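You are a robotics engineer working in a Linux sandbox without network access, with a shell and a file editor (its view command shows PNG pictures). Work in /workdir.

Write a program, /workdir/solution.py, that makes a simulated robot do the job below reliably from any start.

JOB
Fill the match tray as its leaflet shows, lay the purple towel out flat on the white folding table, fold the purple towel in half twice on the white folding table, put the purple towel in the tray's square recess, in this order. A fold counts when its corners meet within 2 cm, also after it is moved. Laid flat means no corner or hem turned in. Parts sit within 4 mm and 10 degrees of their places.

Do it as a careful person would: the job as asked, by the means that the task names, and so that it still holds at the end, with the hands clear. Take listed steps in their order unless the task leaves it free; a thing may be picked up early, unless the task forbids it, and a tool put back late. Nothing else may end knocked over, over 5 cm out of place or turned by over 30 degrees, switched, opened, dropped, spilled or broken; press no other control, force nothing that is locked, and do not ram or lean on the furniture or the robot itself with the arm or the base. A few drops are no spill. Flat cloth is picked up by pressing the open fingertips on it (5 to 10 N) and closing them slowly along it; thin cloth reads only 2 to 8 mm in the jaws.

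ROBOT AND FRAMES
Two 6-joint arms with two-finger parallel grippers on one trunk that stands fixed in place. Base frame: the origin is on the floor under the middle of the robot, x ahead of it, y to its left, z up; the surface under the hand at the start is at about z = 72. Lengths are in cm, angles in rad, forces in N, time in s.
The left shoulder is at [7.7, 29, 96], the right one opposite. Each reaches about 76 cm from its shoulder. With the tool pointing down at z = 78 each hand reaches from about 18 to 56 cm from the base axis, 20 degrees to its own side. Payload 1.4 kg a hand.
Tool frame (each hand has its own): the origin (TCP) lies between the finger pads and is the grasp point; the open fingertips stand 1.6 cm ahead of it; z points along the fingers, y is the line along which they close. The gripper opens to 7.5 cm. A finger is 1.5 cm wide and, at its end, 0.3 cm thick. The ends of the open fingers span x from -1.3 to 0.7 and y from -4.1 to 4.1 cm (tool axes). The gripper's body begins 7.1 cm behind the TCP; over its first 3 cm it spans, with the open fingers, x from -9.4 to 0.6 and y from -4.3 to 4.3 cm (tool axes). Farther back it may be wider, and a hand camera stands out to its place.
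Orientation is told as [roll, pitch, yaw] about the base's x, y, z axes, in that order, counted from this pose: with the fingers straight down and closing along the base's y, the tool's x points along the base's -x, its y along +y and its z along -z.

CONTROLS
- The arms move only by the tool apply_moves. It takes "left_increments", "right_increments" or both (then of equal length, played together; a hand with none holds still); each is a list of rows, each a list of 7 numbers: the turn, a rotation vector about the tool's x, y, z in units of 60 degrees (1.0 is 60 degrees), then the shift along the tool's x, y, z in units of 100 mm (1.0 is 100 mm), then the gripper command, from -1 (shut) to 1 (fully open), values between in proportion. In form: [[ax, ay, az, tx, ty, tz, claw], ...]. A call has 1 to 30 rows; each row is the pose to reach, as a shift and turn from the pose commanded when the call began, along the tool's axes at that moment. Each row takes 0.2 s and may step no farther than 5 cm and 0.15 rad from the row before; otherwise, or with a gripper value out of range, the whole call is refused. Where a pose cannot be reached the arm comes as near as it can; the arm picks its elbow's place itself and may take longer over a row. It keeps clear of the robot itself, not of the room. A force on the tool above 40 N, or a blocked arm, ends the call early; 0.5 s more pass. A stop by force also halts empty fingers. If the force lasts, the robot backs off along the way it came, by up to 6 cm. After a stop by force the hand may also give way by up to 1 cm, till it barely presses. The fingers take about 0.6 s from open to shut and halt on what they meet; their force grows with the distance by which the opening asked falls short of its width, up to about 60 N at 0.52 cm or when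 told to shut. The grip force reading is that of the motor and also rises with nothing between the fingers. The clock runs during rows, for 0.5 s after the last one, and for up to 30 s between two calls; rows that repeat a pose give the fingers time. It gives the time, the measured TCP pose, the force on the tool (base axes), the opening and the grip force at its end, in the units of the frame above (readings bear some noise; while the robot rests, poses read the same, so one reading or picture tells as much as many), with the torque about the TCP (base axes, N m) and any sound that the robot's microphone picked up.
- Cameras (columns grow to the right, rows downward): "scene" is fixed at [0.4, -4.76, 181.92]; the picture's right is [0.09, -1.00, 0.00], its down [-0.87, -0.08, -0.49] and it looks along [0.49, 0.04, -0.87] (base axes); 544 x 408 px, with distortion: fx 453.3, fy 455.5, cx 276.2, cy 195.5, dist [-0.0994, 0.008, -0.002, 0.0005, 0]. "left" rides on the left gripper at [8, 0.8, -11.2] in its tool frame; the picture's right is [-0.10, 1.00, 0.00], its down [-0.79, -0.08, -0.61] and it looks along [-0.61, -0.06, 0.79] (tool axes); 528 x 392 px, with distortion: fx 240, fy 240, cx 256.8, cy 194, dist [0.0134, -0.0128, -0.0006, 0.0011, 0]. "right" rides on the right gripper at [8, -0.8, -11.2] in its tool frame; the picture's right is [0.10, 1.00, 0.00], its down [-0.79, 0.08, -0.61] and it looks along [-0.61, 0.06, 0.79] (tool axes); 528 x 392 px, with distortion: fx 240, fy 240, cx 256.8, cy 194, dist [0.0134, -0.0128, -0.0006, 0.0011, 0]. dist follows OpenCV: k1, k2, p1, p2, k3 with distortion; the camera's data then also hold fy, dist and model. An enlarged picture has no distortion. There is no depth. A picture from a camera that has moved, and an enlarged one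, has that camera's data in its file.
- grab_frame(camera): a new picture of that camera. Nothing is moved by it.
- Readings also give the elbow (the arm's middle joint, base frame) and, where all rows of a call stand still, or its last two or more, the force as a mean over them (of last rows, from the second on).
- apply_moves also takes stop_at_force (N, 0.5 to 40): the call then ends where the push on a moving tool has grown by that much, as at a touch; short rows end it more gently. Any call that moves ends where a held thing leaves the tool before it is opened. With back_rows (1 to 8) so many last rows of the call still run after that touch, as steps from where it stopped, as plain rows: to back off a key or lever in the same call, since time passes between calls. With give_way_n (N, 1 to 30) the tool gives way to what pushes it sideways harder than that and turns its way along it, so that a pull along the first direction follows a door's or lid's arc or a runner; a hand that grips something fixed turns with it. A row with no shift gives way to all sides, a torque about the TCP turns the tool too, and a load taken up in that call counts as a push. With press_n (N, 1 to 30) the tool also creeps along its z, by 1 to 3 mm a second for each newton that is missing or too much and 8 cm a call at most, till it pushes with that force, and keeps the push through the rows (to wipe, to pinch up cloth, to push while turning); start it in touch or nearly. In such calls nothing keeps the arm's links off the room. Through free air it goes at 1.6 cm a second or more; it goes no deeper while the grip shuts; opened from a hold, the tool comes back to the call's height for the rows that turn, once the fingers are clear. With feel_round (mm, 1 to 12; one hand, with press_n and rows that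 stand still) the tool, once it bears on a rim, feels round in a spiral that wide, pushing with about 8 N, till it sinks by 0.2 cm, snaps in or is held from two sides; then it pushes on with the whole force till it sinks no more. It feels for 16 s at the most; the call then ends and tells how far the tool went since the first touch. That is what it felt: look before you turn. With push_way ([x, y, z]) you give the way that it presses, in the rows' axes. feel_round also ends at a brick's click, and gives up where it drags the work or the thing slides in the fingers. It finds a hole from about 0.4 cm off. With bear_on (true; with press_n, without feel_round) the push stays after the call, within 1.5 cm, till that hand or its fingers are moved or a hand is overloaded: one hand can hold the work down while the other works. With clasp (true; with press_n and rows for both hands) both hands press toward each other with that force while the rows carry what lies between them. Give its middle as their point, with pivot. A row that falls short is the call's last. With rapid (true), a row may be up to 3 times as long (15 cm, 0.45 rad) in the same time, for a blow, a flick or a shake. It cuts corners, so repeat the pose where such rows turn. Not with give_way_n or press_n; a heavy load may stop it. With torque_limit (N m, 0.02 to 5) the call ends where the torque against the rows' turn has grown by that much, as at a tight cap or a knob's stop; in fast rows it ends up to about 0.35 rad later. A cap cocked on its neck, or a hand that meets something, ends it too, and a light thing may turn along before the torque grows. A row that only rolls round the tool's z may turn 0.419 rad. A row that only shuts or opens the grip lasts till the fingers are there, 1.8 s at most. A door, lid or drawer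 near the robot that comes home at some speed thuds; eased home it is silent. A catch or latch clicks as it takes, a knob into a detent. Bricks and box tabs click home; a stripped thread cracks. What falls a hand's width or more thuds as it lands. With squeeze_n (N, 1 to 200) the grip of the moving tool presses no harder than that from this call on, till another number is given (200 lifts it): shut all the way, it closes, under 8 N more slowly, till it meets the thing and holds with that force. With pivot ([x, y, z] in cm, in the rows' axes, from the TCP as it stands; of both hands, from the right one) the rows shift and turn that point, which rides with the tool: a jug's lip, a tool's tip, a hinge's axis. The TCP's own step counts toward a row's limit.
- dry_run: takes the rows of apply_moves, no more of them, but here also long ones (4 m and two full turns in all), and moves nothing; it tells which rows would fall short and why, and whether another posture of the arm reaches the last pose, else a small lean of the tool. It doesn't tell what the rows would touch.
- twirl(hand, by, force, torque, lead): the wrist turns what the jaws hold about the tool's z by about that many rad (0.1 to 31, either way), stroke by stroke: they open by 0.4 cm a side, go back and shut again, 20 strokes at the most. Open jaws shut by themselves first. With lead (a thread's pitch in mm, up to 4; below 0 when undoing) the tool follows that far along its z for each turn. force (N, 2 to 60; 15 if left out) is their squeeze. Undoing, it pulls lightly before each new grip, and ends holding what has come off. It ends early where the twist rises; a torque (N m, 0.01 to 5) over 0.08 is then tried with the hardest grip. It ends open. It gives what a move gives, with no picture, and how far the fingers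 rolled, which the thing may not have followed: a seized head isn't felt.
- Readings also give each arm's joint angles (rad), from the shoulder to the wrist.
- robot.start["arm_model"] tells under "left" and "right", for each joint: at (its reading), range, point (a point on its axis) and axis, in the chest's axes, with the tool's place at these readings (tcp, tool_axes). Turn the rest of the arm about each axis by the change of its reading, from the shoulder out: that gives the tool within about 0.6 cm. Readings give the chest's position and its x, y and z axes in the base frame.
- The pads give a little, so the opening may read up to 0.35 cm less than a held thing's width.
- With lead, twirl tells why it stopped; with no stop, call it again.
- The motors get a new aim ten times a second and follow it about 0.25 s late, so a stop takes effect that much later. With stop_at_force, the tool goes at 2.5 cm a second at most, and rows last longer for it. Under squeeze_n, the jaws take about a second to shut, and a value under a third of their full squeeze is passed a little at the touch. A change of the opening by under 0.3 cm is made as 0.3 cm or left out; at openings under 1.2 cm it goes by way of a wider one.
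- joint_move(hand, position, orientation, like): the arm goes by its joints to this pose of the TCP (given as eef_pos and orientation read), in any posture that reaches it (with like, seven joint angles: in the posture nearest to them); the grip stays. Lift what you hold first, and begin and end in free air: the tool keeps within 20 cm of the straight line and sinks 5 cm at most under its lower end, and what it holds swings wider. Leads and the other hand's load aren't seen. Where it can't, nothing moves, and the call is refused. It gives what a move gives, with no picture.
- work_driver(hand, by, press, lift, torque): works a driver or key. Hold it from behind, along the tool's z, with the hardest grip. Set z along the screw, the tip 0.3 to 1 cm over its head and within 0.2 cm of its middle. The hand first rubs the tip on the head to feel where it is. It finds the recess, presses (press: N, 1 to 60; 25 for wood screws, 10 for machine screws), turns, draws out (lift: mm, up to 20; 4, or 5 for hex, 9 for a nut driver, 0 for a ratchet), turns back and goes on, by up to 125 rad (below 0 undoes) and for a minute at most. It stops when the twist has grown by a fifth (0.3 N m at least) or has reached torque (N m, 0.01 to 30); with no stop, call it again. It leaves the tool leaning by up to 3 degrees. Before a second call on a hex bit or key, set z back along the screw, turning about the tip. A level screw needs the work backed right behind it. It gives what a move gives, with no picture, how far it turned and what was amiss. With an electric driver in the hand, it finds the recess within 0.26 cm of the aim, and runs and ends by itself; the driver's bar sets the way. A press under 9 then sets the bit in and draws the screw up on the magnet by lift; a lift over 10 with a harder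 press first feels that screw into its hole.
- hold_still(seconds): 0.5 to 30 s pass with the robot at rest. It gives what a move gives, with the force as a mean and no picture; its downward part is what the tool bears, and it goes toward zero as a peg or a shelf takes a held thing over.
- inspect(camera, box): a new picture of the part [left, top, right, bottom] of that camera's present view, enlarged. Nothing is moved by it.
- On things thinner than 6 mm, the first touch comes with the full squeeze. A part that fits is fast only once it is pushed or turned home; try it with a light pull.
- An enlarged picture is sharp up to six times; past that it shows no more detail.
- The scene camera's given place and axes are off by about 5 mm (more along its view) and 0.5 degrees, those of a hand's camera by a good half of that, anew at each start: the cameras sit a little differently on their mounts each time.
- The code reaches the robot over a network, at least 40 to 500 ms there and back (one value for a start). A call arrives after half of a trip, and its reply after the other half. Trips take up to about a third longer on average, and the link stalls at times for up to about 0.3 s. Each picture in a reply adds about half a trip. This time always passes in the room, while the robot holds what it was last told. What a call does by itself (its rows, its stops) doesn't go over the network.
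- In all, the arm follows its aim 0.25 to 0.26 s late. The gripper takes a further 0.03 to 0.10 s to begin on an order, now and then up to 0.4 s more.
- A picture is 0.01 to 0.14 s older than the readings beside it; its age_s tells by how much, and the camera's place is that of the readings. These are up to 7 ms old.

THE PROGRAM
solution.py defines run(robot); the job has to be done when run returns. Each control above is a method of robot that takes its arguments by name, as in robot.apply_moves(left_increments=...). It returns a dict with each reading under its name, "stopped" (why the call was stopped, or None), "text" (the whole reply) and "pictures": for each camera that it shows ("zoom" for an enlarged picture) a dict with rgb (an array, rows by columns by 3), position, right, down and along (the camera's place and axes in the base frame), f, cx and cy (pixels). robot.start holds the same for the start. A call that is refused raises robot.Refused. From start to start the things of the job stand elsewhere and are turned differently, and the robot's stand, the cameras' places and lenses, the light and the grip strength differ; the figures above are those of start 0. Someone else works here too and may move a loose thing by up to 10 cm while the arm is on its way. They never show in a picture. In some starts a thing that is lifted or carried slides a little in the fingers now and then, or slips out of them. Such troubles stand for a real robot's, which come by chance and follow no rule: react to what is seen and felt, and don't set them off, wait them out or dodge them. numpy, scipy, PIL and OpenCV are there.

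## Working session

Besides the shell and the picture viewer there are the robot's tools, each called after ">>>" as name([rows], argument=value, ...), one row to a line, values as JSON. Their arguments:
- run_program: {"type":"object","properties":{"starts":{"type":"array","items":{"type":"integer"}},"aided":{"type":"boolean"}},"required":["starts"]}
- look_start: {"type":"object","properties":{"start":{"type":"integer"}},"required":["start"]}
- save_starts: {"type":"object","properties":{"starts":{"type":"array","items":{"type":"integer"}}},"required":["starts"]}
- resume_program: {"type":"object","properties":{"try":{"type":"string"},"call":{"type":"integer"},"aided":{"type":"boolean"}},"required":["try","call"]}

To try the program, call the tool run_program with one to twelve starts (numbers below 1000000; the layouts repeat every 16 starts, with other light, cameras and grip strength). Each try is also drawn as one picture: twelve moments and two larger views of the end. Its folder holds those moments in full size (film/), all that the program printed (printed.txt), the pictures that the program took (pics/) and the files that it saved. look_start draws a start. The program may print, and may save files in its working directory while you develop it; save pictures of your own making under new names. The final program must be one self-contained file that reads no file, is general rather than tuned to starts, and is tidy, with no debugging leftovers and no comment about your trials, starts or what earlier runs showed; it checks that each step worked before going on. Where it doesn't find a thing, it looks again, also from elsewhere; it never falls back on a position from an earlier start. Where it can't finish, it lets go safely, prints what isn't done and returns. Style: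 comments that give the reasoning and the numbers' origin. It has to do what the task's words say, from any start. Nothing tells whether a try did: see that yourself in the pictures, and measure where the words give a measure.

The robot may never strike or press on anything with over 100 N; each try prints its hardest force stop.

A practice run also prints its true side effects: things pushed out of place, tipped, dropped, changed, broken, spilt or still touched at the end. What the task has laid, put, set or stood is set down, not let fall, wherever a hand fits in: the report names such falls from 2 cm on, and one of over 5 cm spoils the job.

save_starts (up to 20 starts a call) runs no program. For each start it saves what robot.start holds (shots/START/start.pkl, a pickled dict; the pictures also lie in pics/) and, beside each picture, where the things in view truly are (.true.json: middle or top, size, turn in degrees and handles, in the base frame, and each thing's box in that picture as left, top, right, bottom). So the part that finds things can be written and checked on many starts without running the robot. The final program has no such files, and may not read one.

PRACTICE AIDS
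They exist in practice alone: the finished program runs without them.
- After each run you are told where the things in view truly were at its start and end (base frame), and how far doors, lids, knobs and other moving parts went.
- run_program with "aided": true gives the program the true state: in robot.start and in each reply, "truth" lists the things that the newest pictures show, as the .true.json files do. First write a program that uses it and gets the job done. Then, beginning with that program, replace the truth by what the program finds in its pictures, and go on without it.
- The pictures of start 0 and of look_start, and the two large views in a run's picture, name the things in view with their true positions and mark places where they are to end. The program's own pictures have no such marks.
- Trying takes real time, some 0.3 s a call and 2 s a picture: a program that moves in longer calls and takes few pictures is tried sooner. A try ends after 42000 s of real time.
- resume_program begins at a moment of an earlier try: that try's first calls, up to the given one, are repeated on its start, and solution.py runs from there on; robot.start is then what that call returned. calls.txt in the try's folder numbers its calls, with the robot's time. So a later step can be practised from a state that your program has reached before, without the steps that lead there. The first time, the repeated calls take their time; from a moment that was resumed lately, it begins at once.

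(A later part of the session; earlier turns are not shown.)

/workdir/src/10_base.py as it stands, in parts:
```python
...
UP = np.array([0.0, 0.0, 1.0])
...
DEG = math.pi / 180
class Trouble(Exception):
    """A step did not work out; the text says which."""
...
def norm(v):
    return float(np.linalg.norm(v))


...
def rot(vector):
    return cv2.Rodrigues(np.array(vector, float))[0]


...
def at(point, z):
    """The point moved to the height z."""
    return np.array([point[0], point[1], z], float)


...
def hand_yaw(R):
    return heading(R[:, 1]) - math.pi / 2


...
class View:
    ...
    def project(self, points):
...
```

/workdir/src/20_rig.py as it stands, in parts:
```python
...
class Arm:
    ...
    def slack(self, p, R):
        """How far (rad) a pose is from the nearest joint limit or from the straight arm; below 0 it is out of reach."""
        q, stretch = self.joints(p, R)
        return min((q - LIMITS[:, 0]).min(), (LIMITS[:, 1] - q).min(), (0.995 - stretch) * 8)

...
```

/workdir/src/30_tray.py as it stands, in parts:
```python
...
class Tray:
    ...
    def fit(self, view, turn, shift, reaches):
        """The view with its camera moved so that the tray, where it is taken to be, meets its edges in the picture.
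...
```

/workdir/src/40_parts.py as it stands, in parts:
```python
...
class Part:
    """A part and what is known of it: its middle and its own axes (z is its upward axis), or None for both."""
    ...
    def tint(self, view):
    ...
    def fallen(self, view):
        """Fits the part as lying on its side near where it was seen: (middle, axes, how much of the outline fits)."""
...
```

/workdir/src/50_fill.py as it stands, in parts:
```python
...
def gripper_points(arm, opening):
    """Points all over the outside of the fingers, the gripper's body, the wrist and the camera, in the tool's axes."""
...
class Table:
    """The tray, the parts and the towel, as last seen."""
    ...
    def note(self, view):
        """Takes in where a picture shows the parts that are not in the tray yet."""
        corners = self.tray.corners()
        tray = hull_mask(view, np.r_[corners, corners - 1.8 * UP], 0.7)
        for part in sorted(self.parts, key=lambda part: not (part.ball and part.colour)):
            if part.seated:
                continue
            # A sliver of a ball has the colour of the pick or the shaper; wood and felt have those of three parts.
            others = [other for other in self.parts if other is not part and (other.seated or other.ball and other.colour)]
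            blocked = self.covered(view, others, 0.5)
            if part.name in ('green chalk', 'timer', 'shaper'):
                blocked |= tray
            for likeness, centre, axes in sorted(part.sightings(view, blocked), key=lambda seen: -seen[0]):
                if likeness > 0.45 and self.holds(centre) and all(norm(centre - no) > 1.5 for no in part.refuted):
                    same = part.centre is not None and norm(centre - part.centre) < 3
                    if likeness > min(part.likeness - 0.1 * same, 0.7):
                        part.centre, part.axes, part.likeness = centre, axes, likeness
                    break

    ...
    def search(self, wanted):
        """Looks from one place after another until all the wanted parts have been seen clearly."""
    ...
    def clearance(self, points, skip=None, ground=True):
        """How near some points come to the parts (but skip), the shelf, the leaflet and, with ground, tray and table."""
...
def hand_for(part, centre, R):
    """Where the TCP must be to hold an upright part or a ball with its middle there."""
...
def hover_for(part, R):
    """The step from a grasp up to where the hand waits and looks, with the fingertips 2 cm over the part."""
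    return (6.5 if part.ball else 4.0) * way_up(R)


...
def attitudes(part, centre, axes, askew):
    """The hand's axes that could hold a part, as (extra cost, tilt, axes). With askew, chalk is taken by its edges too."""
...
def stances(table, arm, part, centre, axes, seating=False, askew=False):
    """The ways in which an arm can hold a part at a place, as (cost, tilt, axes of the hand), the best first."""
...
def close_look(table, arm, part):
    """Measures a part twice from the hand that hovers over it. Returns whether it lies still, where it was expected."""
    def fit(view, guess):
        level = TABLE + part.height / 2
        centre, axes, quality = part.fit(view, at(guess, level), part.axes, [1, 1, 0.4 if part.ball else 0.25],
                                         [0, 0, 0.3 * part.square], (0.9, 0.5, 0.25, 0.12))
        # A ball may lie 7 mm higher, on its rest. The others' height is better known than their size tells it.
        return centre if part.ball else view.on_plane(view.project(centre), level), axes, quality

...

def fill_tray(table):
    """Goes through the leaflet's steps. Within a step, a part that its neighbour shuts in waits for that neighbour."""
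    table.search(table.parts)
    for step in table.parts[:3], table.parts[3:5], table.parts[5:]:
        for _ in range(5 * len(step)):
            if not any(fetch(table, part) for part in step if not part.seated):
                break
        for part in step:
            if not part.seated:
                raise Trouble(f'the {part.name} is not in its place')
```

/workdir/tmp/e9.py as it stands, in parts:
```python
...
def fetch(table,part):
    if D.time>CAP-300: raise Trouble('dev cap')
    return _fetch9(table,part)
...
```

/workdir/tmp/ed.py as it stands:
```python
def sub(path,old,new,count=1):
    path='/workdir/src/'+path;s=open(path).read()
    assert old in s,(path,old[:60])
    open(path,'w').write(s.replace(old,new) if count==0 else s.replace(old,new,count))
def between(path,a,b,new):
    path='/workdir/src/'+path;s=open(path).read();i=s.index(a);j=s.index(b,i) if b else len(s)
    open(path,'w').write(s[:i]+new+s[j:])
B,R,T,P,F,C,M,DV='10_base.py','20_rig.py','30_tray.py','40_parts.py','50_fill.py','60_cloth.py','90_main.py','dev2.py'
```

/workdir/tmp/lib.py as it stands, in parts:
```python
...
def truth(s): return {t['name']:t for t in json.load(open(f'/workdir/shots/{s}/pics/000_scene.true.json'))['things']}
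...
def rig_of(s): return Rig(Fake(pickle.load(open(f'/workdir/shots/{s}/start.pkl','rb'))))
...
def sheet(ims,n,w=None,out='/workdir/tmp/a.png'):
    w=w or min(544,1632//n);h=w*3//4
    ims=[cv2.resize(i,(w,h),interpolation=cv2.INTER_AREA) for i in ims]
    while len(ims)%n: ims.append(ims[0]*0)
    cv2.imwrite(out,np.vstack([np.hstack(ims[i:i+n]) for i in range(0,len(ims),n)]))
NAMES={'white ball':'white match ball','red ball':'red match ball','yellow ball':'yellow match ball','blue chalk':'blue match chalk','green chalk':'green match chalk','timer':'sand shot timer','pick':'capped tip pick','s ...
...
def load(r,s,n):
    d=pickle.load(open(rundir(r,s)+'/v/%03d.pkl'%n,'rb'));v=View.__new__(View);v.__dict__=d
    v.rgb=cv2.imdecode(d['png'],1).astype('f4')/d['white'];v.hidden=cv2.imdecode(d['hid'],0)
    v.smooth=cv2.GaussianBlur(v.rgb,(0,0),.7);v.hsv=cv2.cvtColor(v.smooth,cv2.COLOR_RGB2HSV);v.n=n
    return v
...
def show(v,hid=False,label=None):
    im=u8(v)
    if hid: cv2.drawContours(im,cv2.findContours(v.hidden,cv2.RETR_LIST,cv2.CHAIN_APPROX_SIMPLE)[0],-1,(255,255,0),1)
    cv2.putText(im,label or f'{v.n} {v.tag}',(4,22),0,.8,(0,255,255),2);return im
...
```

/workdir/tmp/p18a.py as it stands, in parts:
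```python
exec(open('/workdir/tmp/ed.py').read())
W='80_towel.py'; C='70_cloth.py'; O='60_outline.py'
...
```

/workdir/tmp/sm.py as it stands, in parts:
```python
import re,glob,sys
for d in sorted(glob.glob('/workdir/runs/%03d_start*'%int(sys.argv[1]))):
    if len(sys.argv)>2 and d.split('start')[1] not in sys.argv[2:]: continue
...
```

```bash
cd /workdir; cat tmp/mock.py | head -60; ls shots | tr '\n' ' '; grep -n "HOLES" -A6 src/30_tray.py | head -20
```

```text
# kinematic dry run of the cloth stages on every layout: mock.py "[starts]" [noise]
exec(open('/workdir/tmp/lib.py').read())
class M: stage='';worst={}
def gap2(poses): return spacing(poses)
def gap2_old(poses):
    clouds=[]
    for arm,(p,R) in poses.items():
        j=arm.skeleton(arm.joints(p,R)[0])[0];clouds.append(np.r_[np.linspace(j[1],j[2],6),j[3:4],p+gripper_points(arm,3.0)@R.T])
    r=np.where(np.arange(len(clouds[0]))<7,5.0,0.0);return (cdist(*clouds)-r-r[:,None]).min()
def play(self,tracks,touching,options):
    n=len(next(iter(tracks.values())))
    for i in range(n):
        poses={a:a.pose[:2] for a in self.arms.values()};w=M.worst.setdefault(M.stage,[9,9,9])
        for arm,t in tracks.items():
            q,st=solve(arm.side,*t[i][:2]);p,R=arm.pose_at(q);w[0]=min(w[0],(q-LIMITS[:,0]).min(),(LIMITS[:,1]-q).min())
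            w[1]=min(w[1],M.table.clearance(p+gripper_points(arm,3.0)@R.T,None,False));poses[arm]=p,R
        if norm(np.subtract(*[x[0] for x in poses.values()]))<45: w[2]=min(w[2],gap2(poses))
    for arm,t in tracks.items():
        arm.command,arm.opening=t[-1][:2],t[-1][2];arm.read=solve(arm.side,*arm.command)[0];arm.gap=max(.9,arm.opening)
Rig.play=play;Rig.renew=lambda s,a:None;Rig.look=lambda s,*a,**k:s.scene;Arm.pushing=lambda s,p,R,f:(p,R)
def bare_table(*v,**k):
    chart=Chart((10,-70),(75,80),.5);P=np.dstack([chart.xy,chart.xy[...,0]*0+72]).reshape(-1,3);u,w,_=M.table.tray.local(P).T
    k=M.T['black ball rest'];L=(P-k['centre'])@rot([0,0,k['yaw']*DEG])
    bare=(u>-20)&(u<27)&(w>11)&(w<75)&~((abs(L[:,0])<3.5)&(abs(L[:,1])<12))&(P[:,0]>19)
    return chart,cv2.distanceTransform(np.pad(bare.reshape(chart.xy.shape[:2]),1).astype('u1'),cv2.DIST_L2,5)[1:-1,1:-1]*.5
Grasp.found_by=lambda s,*a:s;READS={1:(0,2),2:(0,2)}
Table.update_tray=lambda *a:None
def att(R): return round(hand_yaw(R)/DEG),round(math.asin(-R[2,0])/DEG)
_p=pinch;_r=release;_ps=Towel.plan_stow
def ps(s,a,f):
    r=_ps(s,a,f);M.info.append('STOW tilt %d u %.1f'%(att(r[2])[1],s.table.tray.local(r[1].rim)[0]-RECESS_U));return r
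Towel.plan_stow=ps
def pinch(rig,g,ax): M.info.append(M.stage+' '+str([att(R) for R in ax.values()]).replace(' ',''));return _p(rig,g,ax)
def release(rig,g,ax): M.info.append('>'+str([att(R) for R in ax.values()]).replace(' ',''));return _r(rig,g,ax)
def setup(s):
    rig=rig_of(s);M.T=T=truth(s);t=T['wooden match tray'];tray=Tray(*t['centre'][:2],(t['yaw']+90)*DEG)
    M.table=table=Table(rig,tray);M.worst={};M.info=[]
    for a in rig.arms.values(): a.band*=0
    for p in table.parts: p.centre,p.axes,p.seated=p.seat(tray),tray.axes,True
    M.stage='site';return Towel(table)
def obl(table,corner):
    out=[round(math.degrees(math.acos(unit(table.rig.scene.c-corner)[2])))]
    for arm in sorted(table.rig.arms.values(),key=lambda arm:norm(corner-SHOULDER[arm.side])):
        pose=table.lookout(arm,corner,27,True)
        out.append(pose and round(math.degrees(math.acos(unit(pose[0]+pose[1]@arm.eye-corner)[2]))))
    return out
if __name__=='__main__':
  rs=np.random.RandomState(1);noise=float(sys.argv[2]) if len(sys.argv)>2 else 0
  for s in eval(sys.argv[1]):
    t0=time.time();tw=setup(s);rig=tw.rig;S=tw.site;tray=tw.table.tray;out=[]
    if noise: S=Figure.upright(S.middle+np.r_[rs.randn(2)*noise,0],TOWEL/2,heading(S.ahead)+rs.randn()*3*DEG*noise)
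    try:
        for i in 1,-1:
            M.stage='spread%d'%i;tw.middle=S.middle;tw.spread([(1,0,[S.hem(i,1),S.hem(i,-1)])]);rig.park(*tw.hands)
        M.stage='fold1';tw.folds=0;out.append(tw.fold(S))
        c=S.corners;mid={j:(c[1,j]+c[-1,j])/2 for j in(1,-1)};H=Figure(np.array([c[-1,-1],mid[-1],mid[1],c[-1,1]]))
        out.append([obl(tw.table,k) for k in (c[-1,1],c[-1,-1],tray.point(RECESS_U-6.5,6.5,TRAY_FLOOR))])
        rig.park(*tw.hands);M.stage='fold2';tw.folds=1;out.append(tw.fold(H))
        Q=Figure(np.array([c[-1,1],mid[1],S.middle,(c[-1,-1]+c[-1,1])/2]));rig.park(*tw.hands);M.stage='stow';tw.stow(Q)
    except (Trouble,Mishap) as e: out.append(repr(e))
0 1 10 101 11 12 126 13 14 15 2 3 4 5 6 7 8 9 82:HOLES = {'white ball': (6.8, 7.0, 2.2, False), 'red ball': (6.8, 0.0, 2.2, False),
83-         'yellow ball': (6.8, -7.0, 2.2, False), 'blue chalk': (13.8, 8.5, 1.3, True),
84-         'green chalk': (13.8, 4.1, 1.3, True), 'timer': (13.8, -0.2, 1.3, False), 'pick': (13.8, -4.1, 0.9, False),
85-         'shaper': (13.8, -8.3, 1.5, False)}
86-
87-
88-def tray_outline():
--
91:    for u, v, size, square in HOLES.values():
92-        centre = at((u, v), TRAY_TOP)
93-        inner.append(oblong(centre, (size, size), 0.4) if square else ring(centre, size, 24))
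94-    inner = np.concatenate(inner, 1) * np.array([1, 1, -1])[:, None, None]
95-    edges = np.concatenate([inner, oblong(at((0, 0), TRAY_TOP), TRAY_HALF, 0.7)], 1)
96-    return edges, np.arange(edges.shape[1]) >= inner.shape[1]
97-
--
138:            for hole in HOLES.values():
139-                felt |= np.hypot(u - hole[0], v - hole[1]) < hole[2]
140-            body, rim = outside < 0, (outside > 0) & (outside < 2)
141-            wood = body & ~felt
```

```bash
cd /workdir; cat > tmp/a2.py <<'E'
exec(open('/workdir/tmp/lib.py').read())
def rebuild(r,s,n):
    v=load(r,s,n);rig=rig_of(s%16)
    for k,a in rig.arms.items():
        for q,x in v.arms[k].items(): setattr(a,q,x)
    T=v.truth;t=T['wooden match tray'];tray=Tray(*t['centre'][:2],(t['yaw']+90)*DEG);table=Table(rig,tray)
    for p in table.parts:
        if NAMES[p.name] in T: p.centre,p.axes=np.array(T[NAMES[p.name]]['centre']),rot([0,0,T[NAMES[p.name]].get('yaw',0)*DEG])
    return v,rig,table
if __name__=='__main__':
    v,rig,table=rebuild(46,156,22)
    print([(p.name,p.centre) for p in table.parts],table.tray.centre,table.tray.yaw/DEG)
    y=table.parts[2];arm=rig.arms['right']
    print(y.seat(table.tray))
    for a in rig.arms.values():
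        print(a.side,[(round(c,2),t,round(hand_yaw(R)/DEG)) for c,t,R in stances(table,a,y,y.seat(table.tray),table.tray.axes,True)][:8],len(stances(table,a,y,y.centre,y.axes)))
    seat=y.seat(table.tray)
    for cost,tilt,R in attitudes(y,seat,table.tray.axes,False):
        p,hover=hand_for(y,seat,R),hover_for(y,R);slack=min(arm.slack(p,R),arm.slack(p+hover,R))
        if slack>.04 and tilt in(8,22):
            body=p+gripper_points(arm,6.8)@R.T
            print(tilt,round(hand_yaw(R)/DEG),round(slack,2),round(table.clearance(body,y,False),2),round(table.clearance(np.r_[body+hover/2,body+hover],y),2))
E
python3 tmp/a2.py; head -30 runs/046_start156/dev.txt | cut -c1-250 | head -8
```

```text
[('white ball', array([ 41.3, -32.9,  75.9])), ('red ball', array([ 41.3, -39.9,  75.9])), ('yellow ball', array([36.2, -4.8, 75.1])), ('blue chalk', array([ 45.8, -25.3,  73.3])), ('green chalk', array([ 26.3, -23.4,  73.3])), ('timer', array([ 31.3, -22.9,  74.5])), ('pick', array([24.4,  0. , 74.1])), ('shaper', array([ 54.4, -26.1,  73.5]))] [ 34.5 -39.9   0. ] 0.0
[ 41.3  -46.9   75.95]
left [] 114
right [(0.22, 8, -60), (0.29, 8, -75), (0.33, 15, -60), (0.35, 8, -90), (0.39, 15, -75), (0.42, 8, -105), (np.float64(0.44), 8, -45), (0.46, 15, -90)] 130
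8 0 0.75 -0.02 0.9
22 0 1.05 -0.01 0.77
8 15 0.73 -0.21 1.0
22 15 1.01 -0.08 0.98
8 30 0.71 -0.25 1.48
22 30 0.91 0.11 1.37
8 45 0.68 0.24 2.13
22 45 0.74 0.83 2.06
8 60 0.57 1.04 2.93
22 60 0.46 1.73 2.91
8 75 0.3 1.89 3.68
22 75 0.18 2.61 3.75
8 -135 0.22 0.96 1.61
22 -135 0.08 0.57 1.61
8 -120 0.49 1.96 2.49
22 -120 0.36 1.56 2.54
8 -105 0.65 2.86 3.39
22 -105 0.65 2.42 3.51
8 -90 0.69 3.78 4.18
22 -90 0.83 3.22 4.02
8 -75 0.71 2.86 3.45
22 -75 0.95 2.42 3.66
8 -60 0.74 1.96 2.59
22 -60 1.04 1.56 2.83
8 -45 0.75 0.96 1.74
22 -45 1.04 0.57 1.96
8 -30 0.76 0.15 1.08
22 -30 1.02 -0.17 1.22
8 -15 0.75 -0.18 0.76
22 -15 1.03 -0.3 0.78
[   5.9   30 p3] fit q 0.976 dc [0.55 1.56 0.98] dR [-0.53  0.33  0.12]
[  12.9   51 p4] fingertips left [ 0.09 -0.05  0.01 -0.08]
[  16.5   64 p5] fit q 0.995 dc [0.91 1.88 0.52] dR [-0.59  0.97 -0.86]
[  18.6   73 p6] fit q 0.876 dc [0.63 3.09 0.15] dR [-1.01  0.45 -0.78]
[  20.8   80 p7] fit q 0.88 dc [0.8  2.27 0.46] dR [-0.43  0.8  -1.1 ]
[  35.3  126 p8] fingertips right [ 0.1   0.28 -0.14  0.27]
[  39.4  142 p9] fit q 1.0 dc [-0.33  0.39  0.18] dR [-0.   -0.74 -1.49]
[  42.0  151 p10] fit q 0.997 dc [-0.7  -0.83 -0.03] dR [ 1.16 -0.88  0.36]
```

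```bash
cd /workdir; cat > tmp/a3.py <<'E'
exec(open('/workdir/tmp/a2.py').read().split("if __name__")[0])
v,rig,table=rebuild(46,156,12)
for p in table.parts: p.centre=p.axes=None
for n in range(11,22):
    v=load(46,156,n)
    if n==18: table.parts[0].seated=True;table.parts[0].centre=table.parts[0].seat(table.tray)
    if n in(12,11,13,14,18):
        table.note(v);print(n,v.tag,[(p.name[:5],None if p.centre is None else p.centre[:2].round(1).tolist(),round(float(p.likeness),2)) for p in table.parts])
sheet([show(load(46,156,n),True) for n in (14,18)]+[show(load(46,147,49))],3)
v=load(46,147,49);p=Part('pick');t=p.tint(v);cv2.imwrite('/workdir/tmp/b.png',t*255)
p.centre=np.array(v.truth['capped tip pick']['centre']);p.axes=np.eye(3)
print(p.fit(v,p.centre,p.axes,[1,1,.25],[0,0,0],(.9,.5,.25,.12)),p.fallen(v))
px=v.project(p.centre+2.1*UP).astype(int);print(v.hsv[px[1],px[0]],v.hsv[px[1]-40,px[0]],v.hsv[px[1]-60,px[0]])
E
python3 tmp/a3.py; grep -n "def fit_edges" -A45 src/30_tray.py
```

```text
11 overview [('white', [44.3, -18.6], 0.76), ('red b', [20.0, -15.7], 0.82), ('yello', [35.8, -5.0], 0.75), ('blue ', [45.8, -25.4], 0.47), ('green', None, 0.0), ('timer', None, 0.0), ('pick', [24.3, -0.1], 0.54), ('shape', [54.1, -25.9], 0.68)]
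12 overview [('white', [43.9, -18.6], 0.83), ('red b', [19.9, -15.8], 0.84), ('yello', [36.0, -5.0], 0.85), ('blue ', [45.7, -25.4], 0.69), ('green', [26.2, -23.5], 0.62), ('timer', None, 0.0), ('pick', [24.3, -0.1], 0.71), ('shape', [54.2, -26.1], 0.85)]
13 views_of [('white', [43.9, -18.6], 0.83), ('red b', [19.6, -15.3], 0.94), ('yello', [35.8, -4.8], 0.92), ('blue ', [45.7, -25.0], 0.8), ('green', [26.3, -23.3], 0.81), ('timer', [31.3, -22.7], 0.9), ('pick', [24.3, -0.1], 0.71), ('shape', [54.2, -25.7], 0.9)]
14 close_look [('white', [44.0, -18.7], 0.77), ('red b', [19.6, -15.3], 0.94), ('yello', [35.1, -31.8], 0.71), ('blue ', [45.7, -25.0], 0.8), ('green', [26.3, -23.3], 0.81), ('timer', [31.3, -22.7], 0.9), ('pick', [24.3, -0.1], 0.71), ('shape', [54.2, -26.2], 0.95)]
18 close_look [('white', [41.3, -32.9], 0.77), ('red b', [19.1, -15.5], 0.95), ('yello', [35.1, -31.8], 0.71), ('blue ', [45.7, -25.0], 0.8), ('green', [26.0, -23.3], 0.88), ('timer', [31.0, -22.8], 0.89), ('pick', [24.3, -0.1], 0.71), ('shape', [54.2, -26.2], 0.95)]
(array([22.18, -2.99, 73.87]), array([[ 1.,  0., -0.],
       [-0.,  1.,  0.],
       [ 0., -0.,  1.]]), np.float64(0.7126436781609196)) (array([22.69,  0.37, 72.79]), array([[ 0.  ,  0.89, -0.46],
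       [ 0.  , -0.46, -0.89],
       [-1.  , -0.  , -0.  ]]), np.float64(0.33766233766233766))
[3.   0.95 0.47] [2.84 0.63 0.86] [6.23 0.69 0.76]
30:def fit_edges(model, guess, spread, reaches, contrast):
31-    """Fits model(x) -> (view, outline) to the picture's edges; spread tells how far x may be from its guess.
32-
33-    Returns x, and the share of the outline's points in sight that lie on an edge.
34-    """
35-    x = guess = np.array(guess, float)
36-    for reach in reaches:
37-        view, outline = model(x)
38-        found, pixels, normals = search_edges(view, outline, reach, contrast)
39-        scale = view.scale(outline[0].mean(0))
40-        grain = max(0.5, 0.015 * scale)     # how well one edge point is known, in pixels
41-
42-        def misfit(x):
43-            view, outline = model(x)
44-            return np.r_[((view.project(outline[0]) - pixels) * normals).sum(1)[found] / grain, (x - guess) / spread]
45-
46-        def loss(z):
47-            # Edge points that are far off are outliers and lose their weight; the guess keeps its pull.
48-            k = np.r_[np.full(found.sum(), max(1.0, reach * scale / 6 / grain) ** 2), np.full(len(x), 1e6)]
49-            return np.array([k * np.log1p(z / k), 1 / (1 + z / k), np.zeros(len(z))])
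50-
51-        result = least_squares(misfit, x, loss=loss, x_scale=spread, max_nfev=12)
52-        x = result.x
53-    view, outline = model(x)
54-    pixels = view.project(outline[0])
55-    in_sight = (view.shows(pixels) & (sample(view.hidden, pixels) == 0)).sum()
56-    return x, (abs(result.fun[:-len(x)]) < 2.5).sum() / max(in_sight, min(0.3 * len(pixels), 36))
57-
58-
59-def ring(centre, radius, count):
60-    """The outline of a level circle."""
61-    outward = np.array([toward(2 * math.pi * (i + 0.5) / count) for i in range(count)])
62-    return np.array([centre + radius * outward, np.cross(UP, outward), outward])
63-
64-
65-def oblong(centre, half, step, yaw=0.0):
66-    """The outline of a level rectangle, without its very corners."""
67-    sides = []
68-    for i in range(4):
69-        out, along = toward(yaw + i * math.pi / 2), toward(yaw + (i + 1) * math.pi / 2)
70-        length = half[1 - i % 2]
71-        shares = np.linspace(-1, 1, max(4, round(2 * length / step))) * (length - min(0.4, 0.25 * length))
72-        sides += [[centre + half[i % 2] * out + share * along, along, out] for share in shares]
73-    return np.array(sides).transpose(1, 0, 2)
74-
75-[ WARN:0@1.482] global loadsave.cpp:1063 imwrite_ Unsupported depth image for selected encoder is fallbacked to CV_8U.
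```

View /workdir/tmp/a.png

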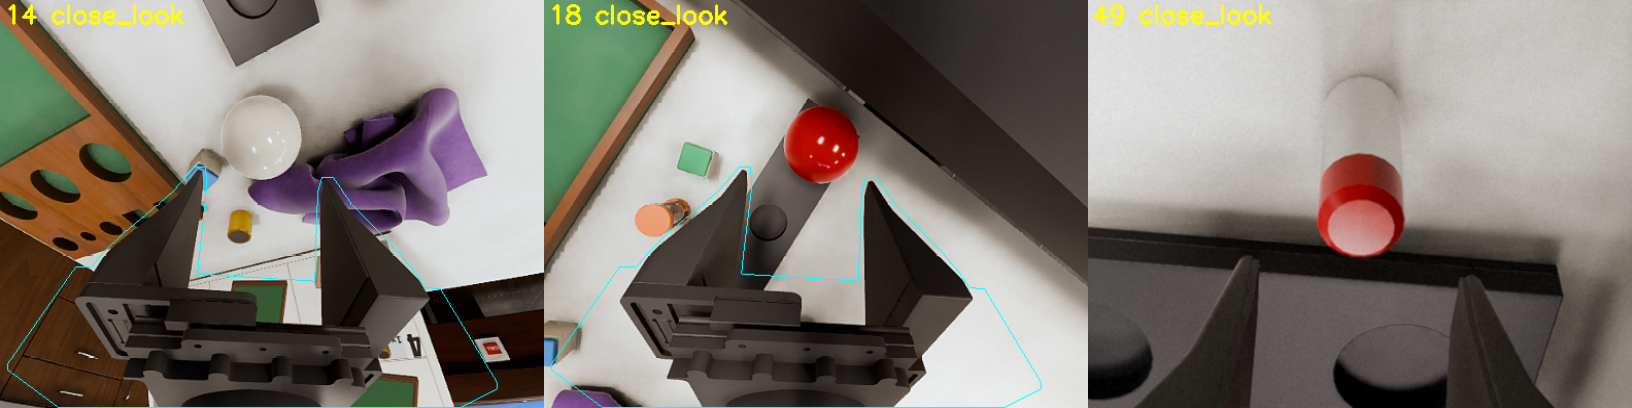

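```bash
cd /workdir; cp -r src src_bak_ctx19; cat > tmp/e1.py <<'E'
exec(open('/workdir/tmp/ed.py').read())
sub(F,"""                    same = part.centre is not None and norm(centre - part.centre) < 3
                    if likeness > min(part.likeness - 0.1 * same, 0.7):
""","""                    same = part.centre is not None and norm(centre - part.centre) < 3
                    if likeness > (min(part.likeness - 0.1, 0.7) if same else min(part.likeness, 0.85)):
""")
sub(F,"""        centre, axes, quality = part.fit(view, at(guess, level), part.axes, [1, 1, 0.4 if part.ball else 0.25],
                                         [0, 0, 0.3 * part.square], (0.9, 0.5, 0.25, 0.12))
""","""        # A wide search can catch the edge of something behind the part, so a narrow one is made as well.
        centre, axes, quality = max((part.fit(view, at(guess, level), part.axes, [1, 1, 0.4 if part.ball else 0.25],
                                              [0, 0, 0.3 * part.square], reaches)
                                     for reaches in ((0.9, 0.5, 0.25, 0.12), (0.35, 0.2, 0.12))), key=lambda fit: fit[2])
""")
between(F,"def fill_tray(table):",None,'''def fill_tray(table):
    """Goes through the leaflet's steps. Within a step, a part that its neighbour shuts in waits for that neighbour."""
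    table.search(table.parts)
    for step in table.parts[:3], table.parts[3:5], table.parts[5:]:
        impasses = 0
        for _ in range(6 * len(step)):
            if all(part.seated for part in step) or impasses > 2:
                break
            if not any(fetch(table, part) for part in step if not part.seated):
                # Something may have been mistaken or moved since, so all that is still on the table is looked for anew.
                impasses += 1
                loose = [part for part in table.parts if not part.seated]
                for part in loose:
                    part.centre, part.likeness = None, 0.0
                table.search(loose)
        for part in step:
            if not part.seated:
                raise Trouble(f'the {part.name} is not in its place')
''')
E
python3 tmp/e1.py; cat > tmp/a4.py <<'E'
exec(open('/workdir/tmp/a2.py').read().split("if __name__")[0])
# replay every close_look of the latest batches
import re
for r in (46,):
  for d in sorted(glob.glob('/workdir/runs/%03d_start*'%r)):
    s=int(d.split('start')[-1]);L=open(d+'/dev.txt').read().split('\n');out=[]
    for l in L:
        m=re.search(r'p(\d+)\] close_look (\w+) .*vs truth (.*)',l)
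        if not m: continue
        n=int(m[1]);a,b=load(r,s,n-2),load(r,s,n-1)
        if a.tag!='close_look': continue
        name=[re.search(r'pfit (.*) q',x)[1] for x in L[:L.index(l)] if 'pfit' in x][-1]
        v,rig,table=rebuild(r,s,n-2);part=[p for p in table.parts if p.name==name][0];true=part.centre.copy()
        vs=iter((a,b));rig.look=lambda *a,**k:next(vs)
        ok=close_look(table,rig.arms[a.cam],part)
        old=np.array([float(x) for x in m[3].strip('[]').split()]) if '[' in m[3] else None
        new=None if part.centre is None else part.centre-true
        if old is None or new is None or norm(old-new)>.12 or str(ok)!=m[2]: out.append((name,m[2],old,ok,new))
    print(s,out)
E
timeout 500 python3 tmp/a4.py
```

```text
144 []
147 [('pick', 'False', array([ 0.09,  2.97, -1.31]), True, array([-0.41, -0.54,  0.  ]))]
148 []
149 []
150 []
152 []
154 []
156 []
157 []
158 []
159 []
160 [('blue chalk', 'False', array([0.17, 0.18, 0.05]), False, None)]
```

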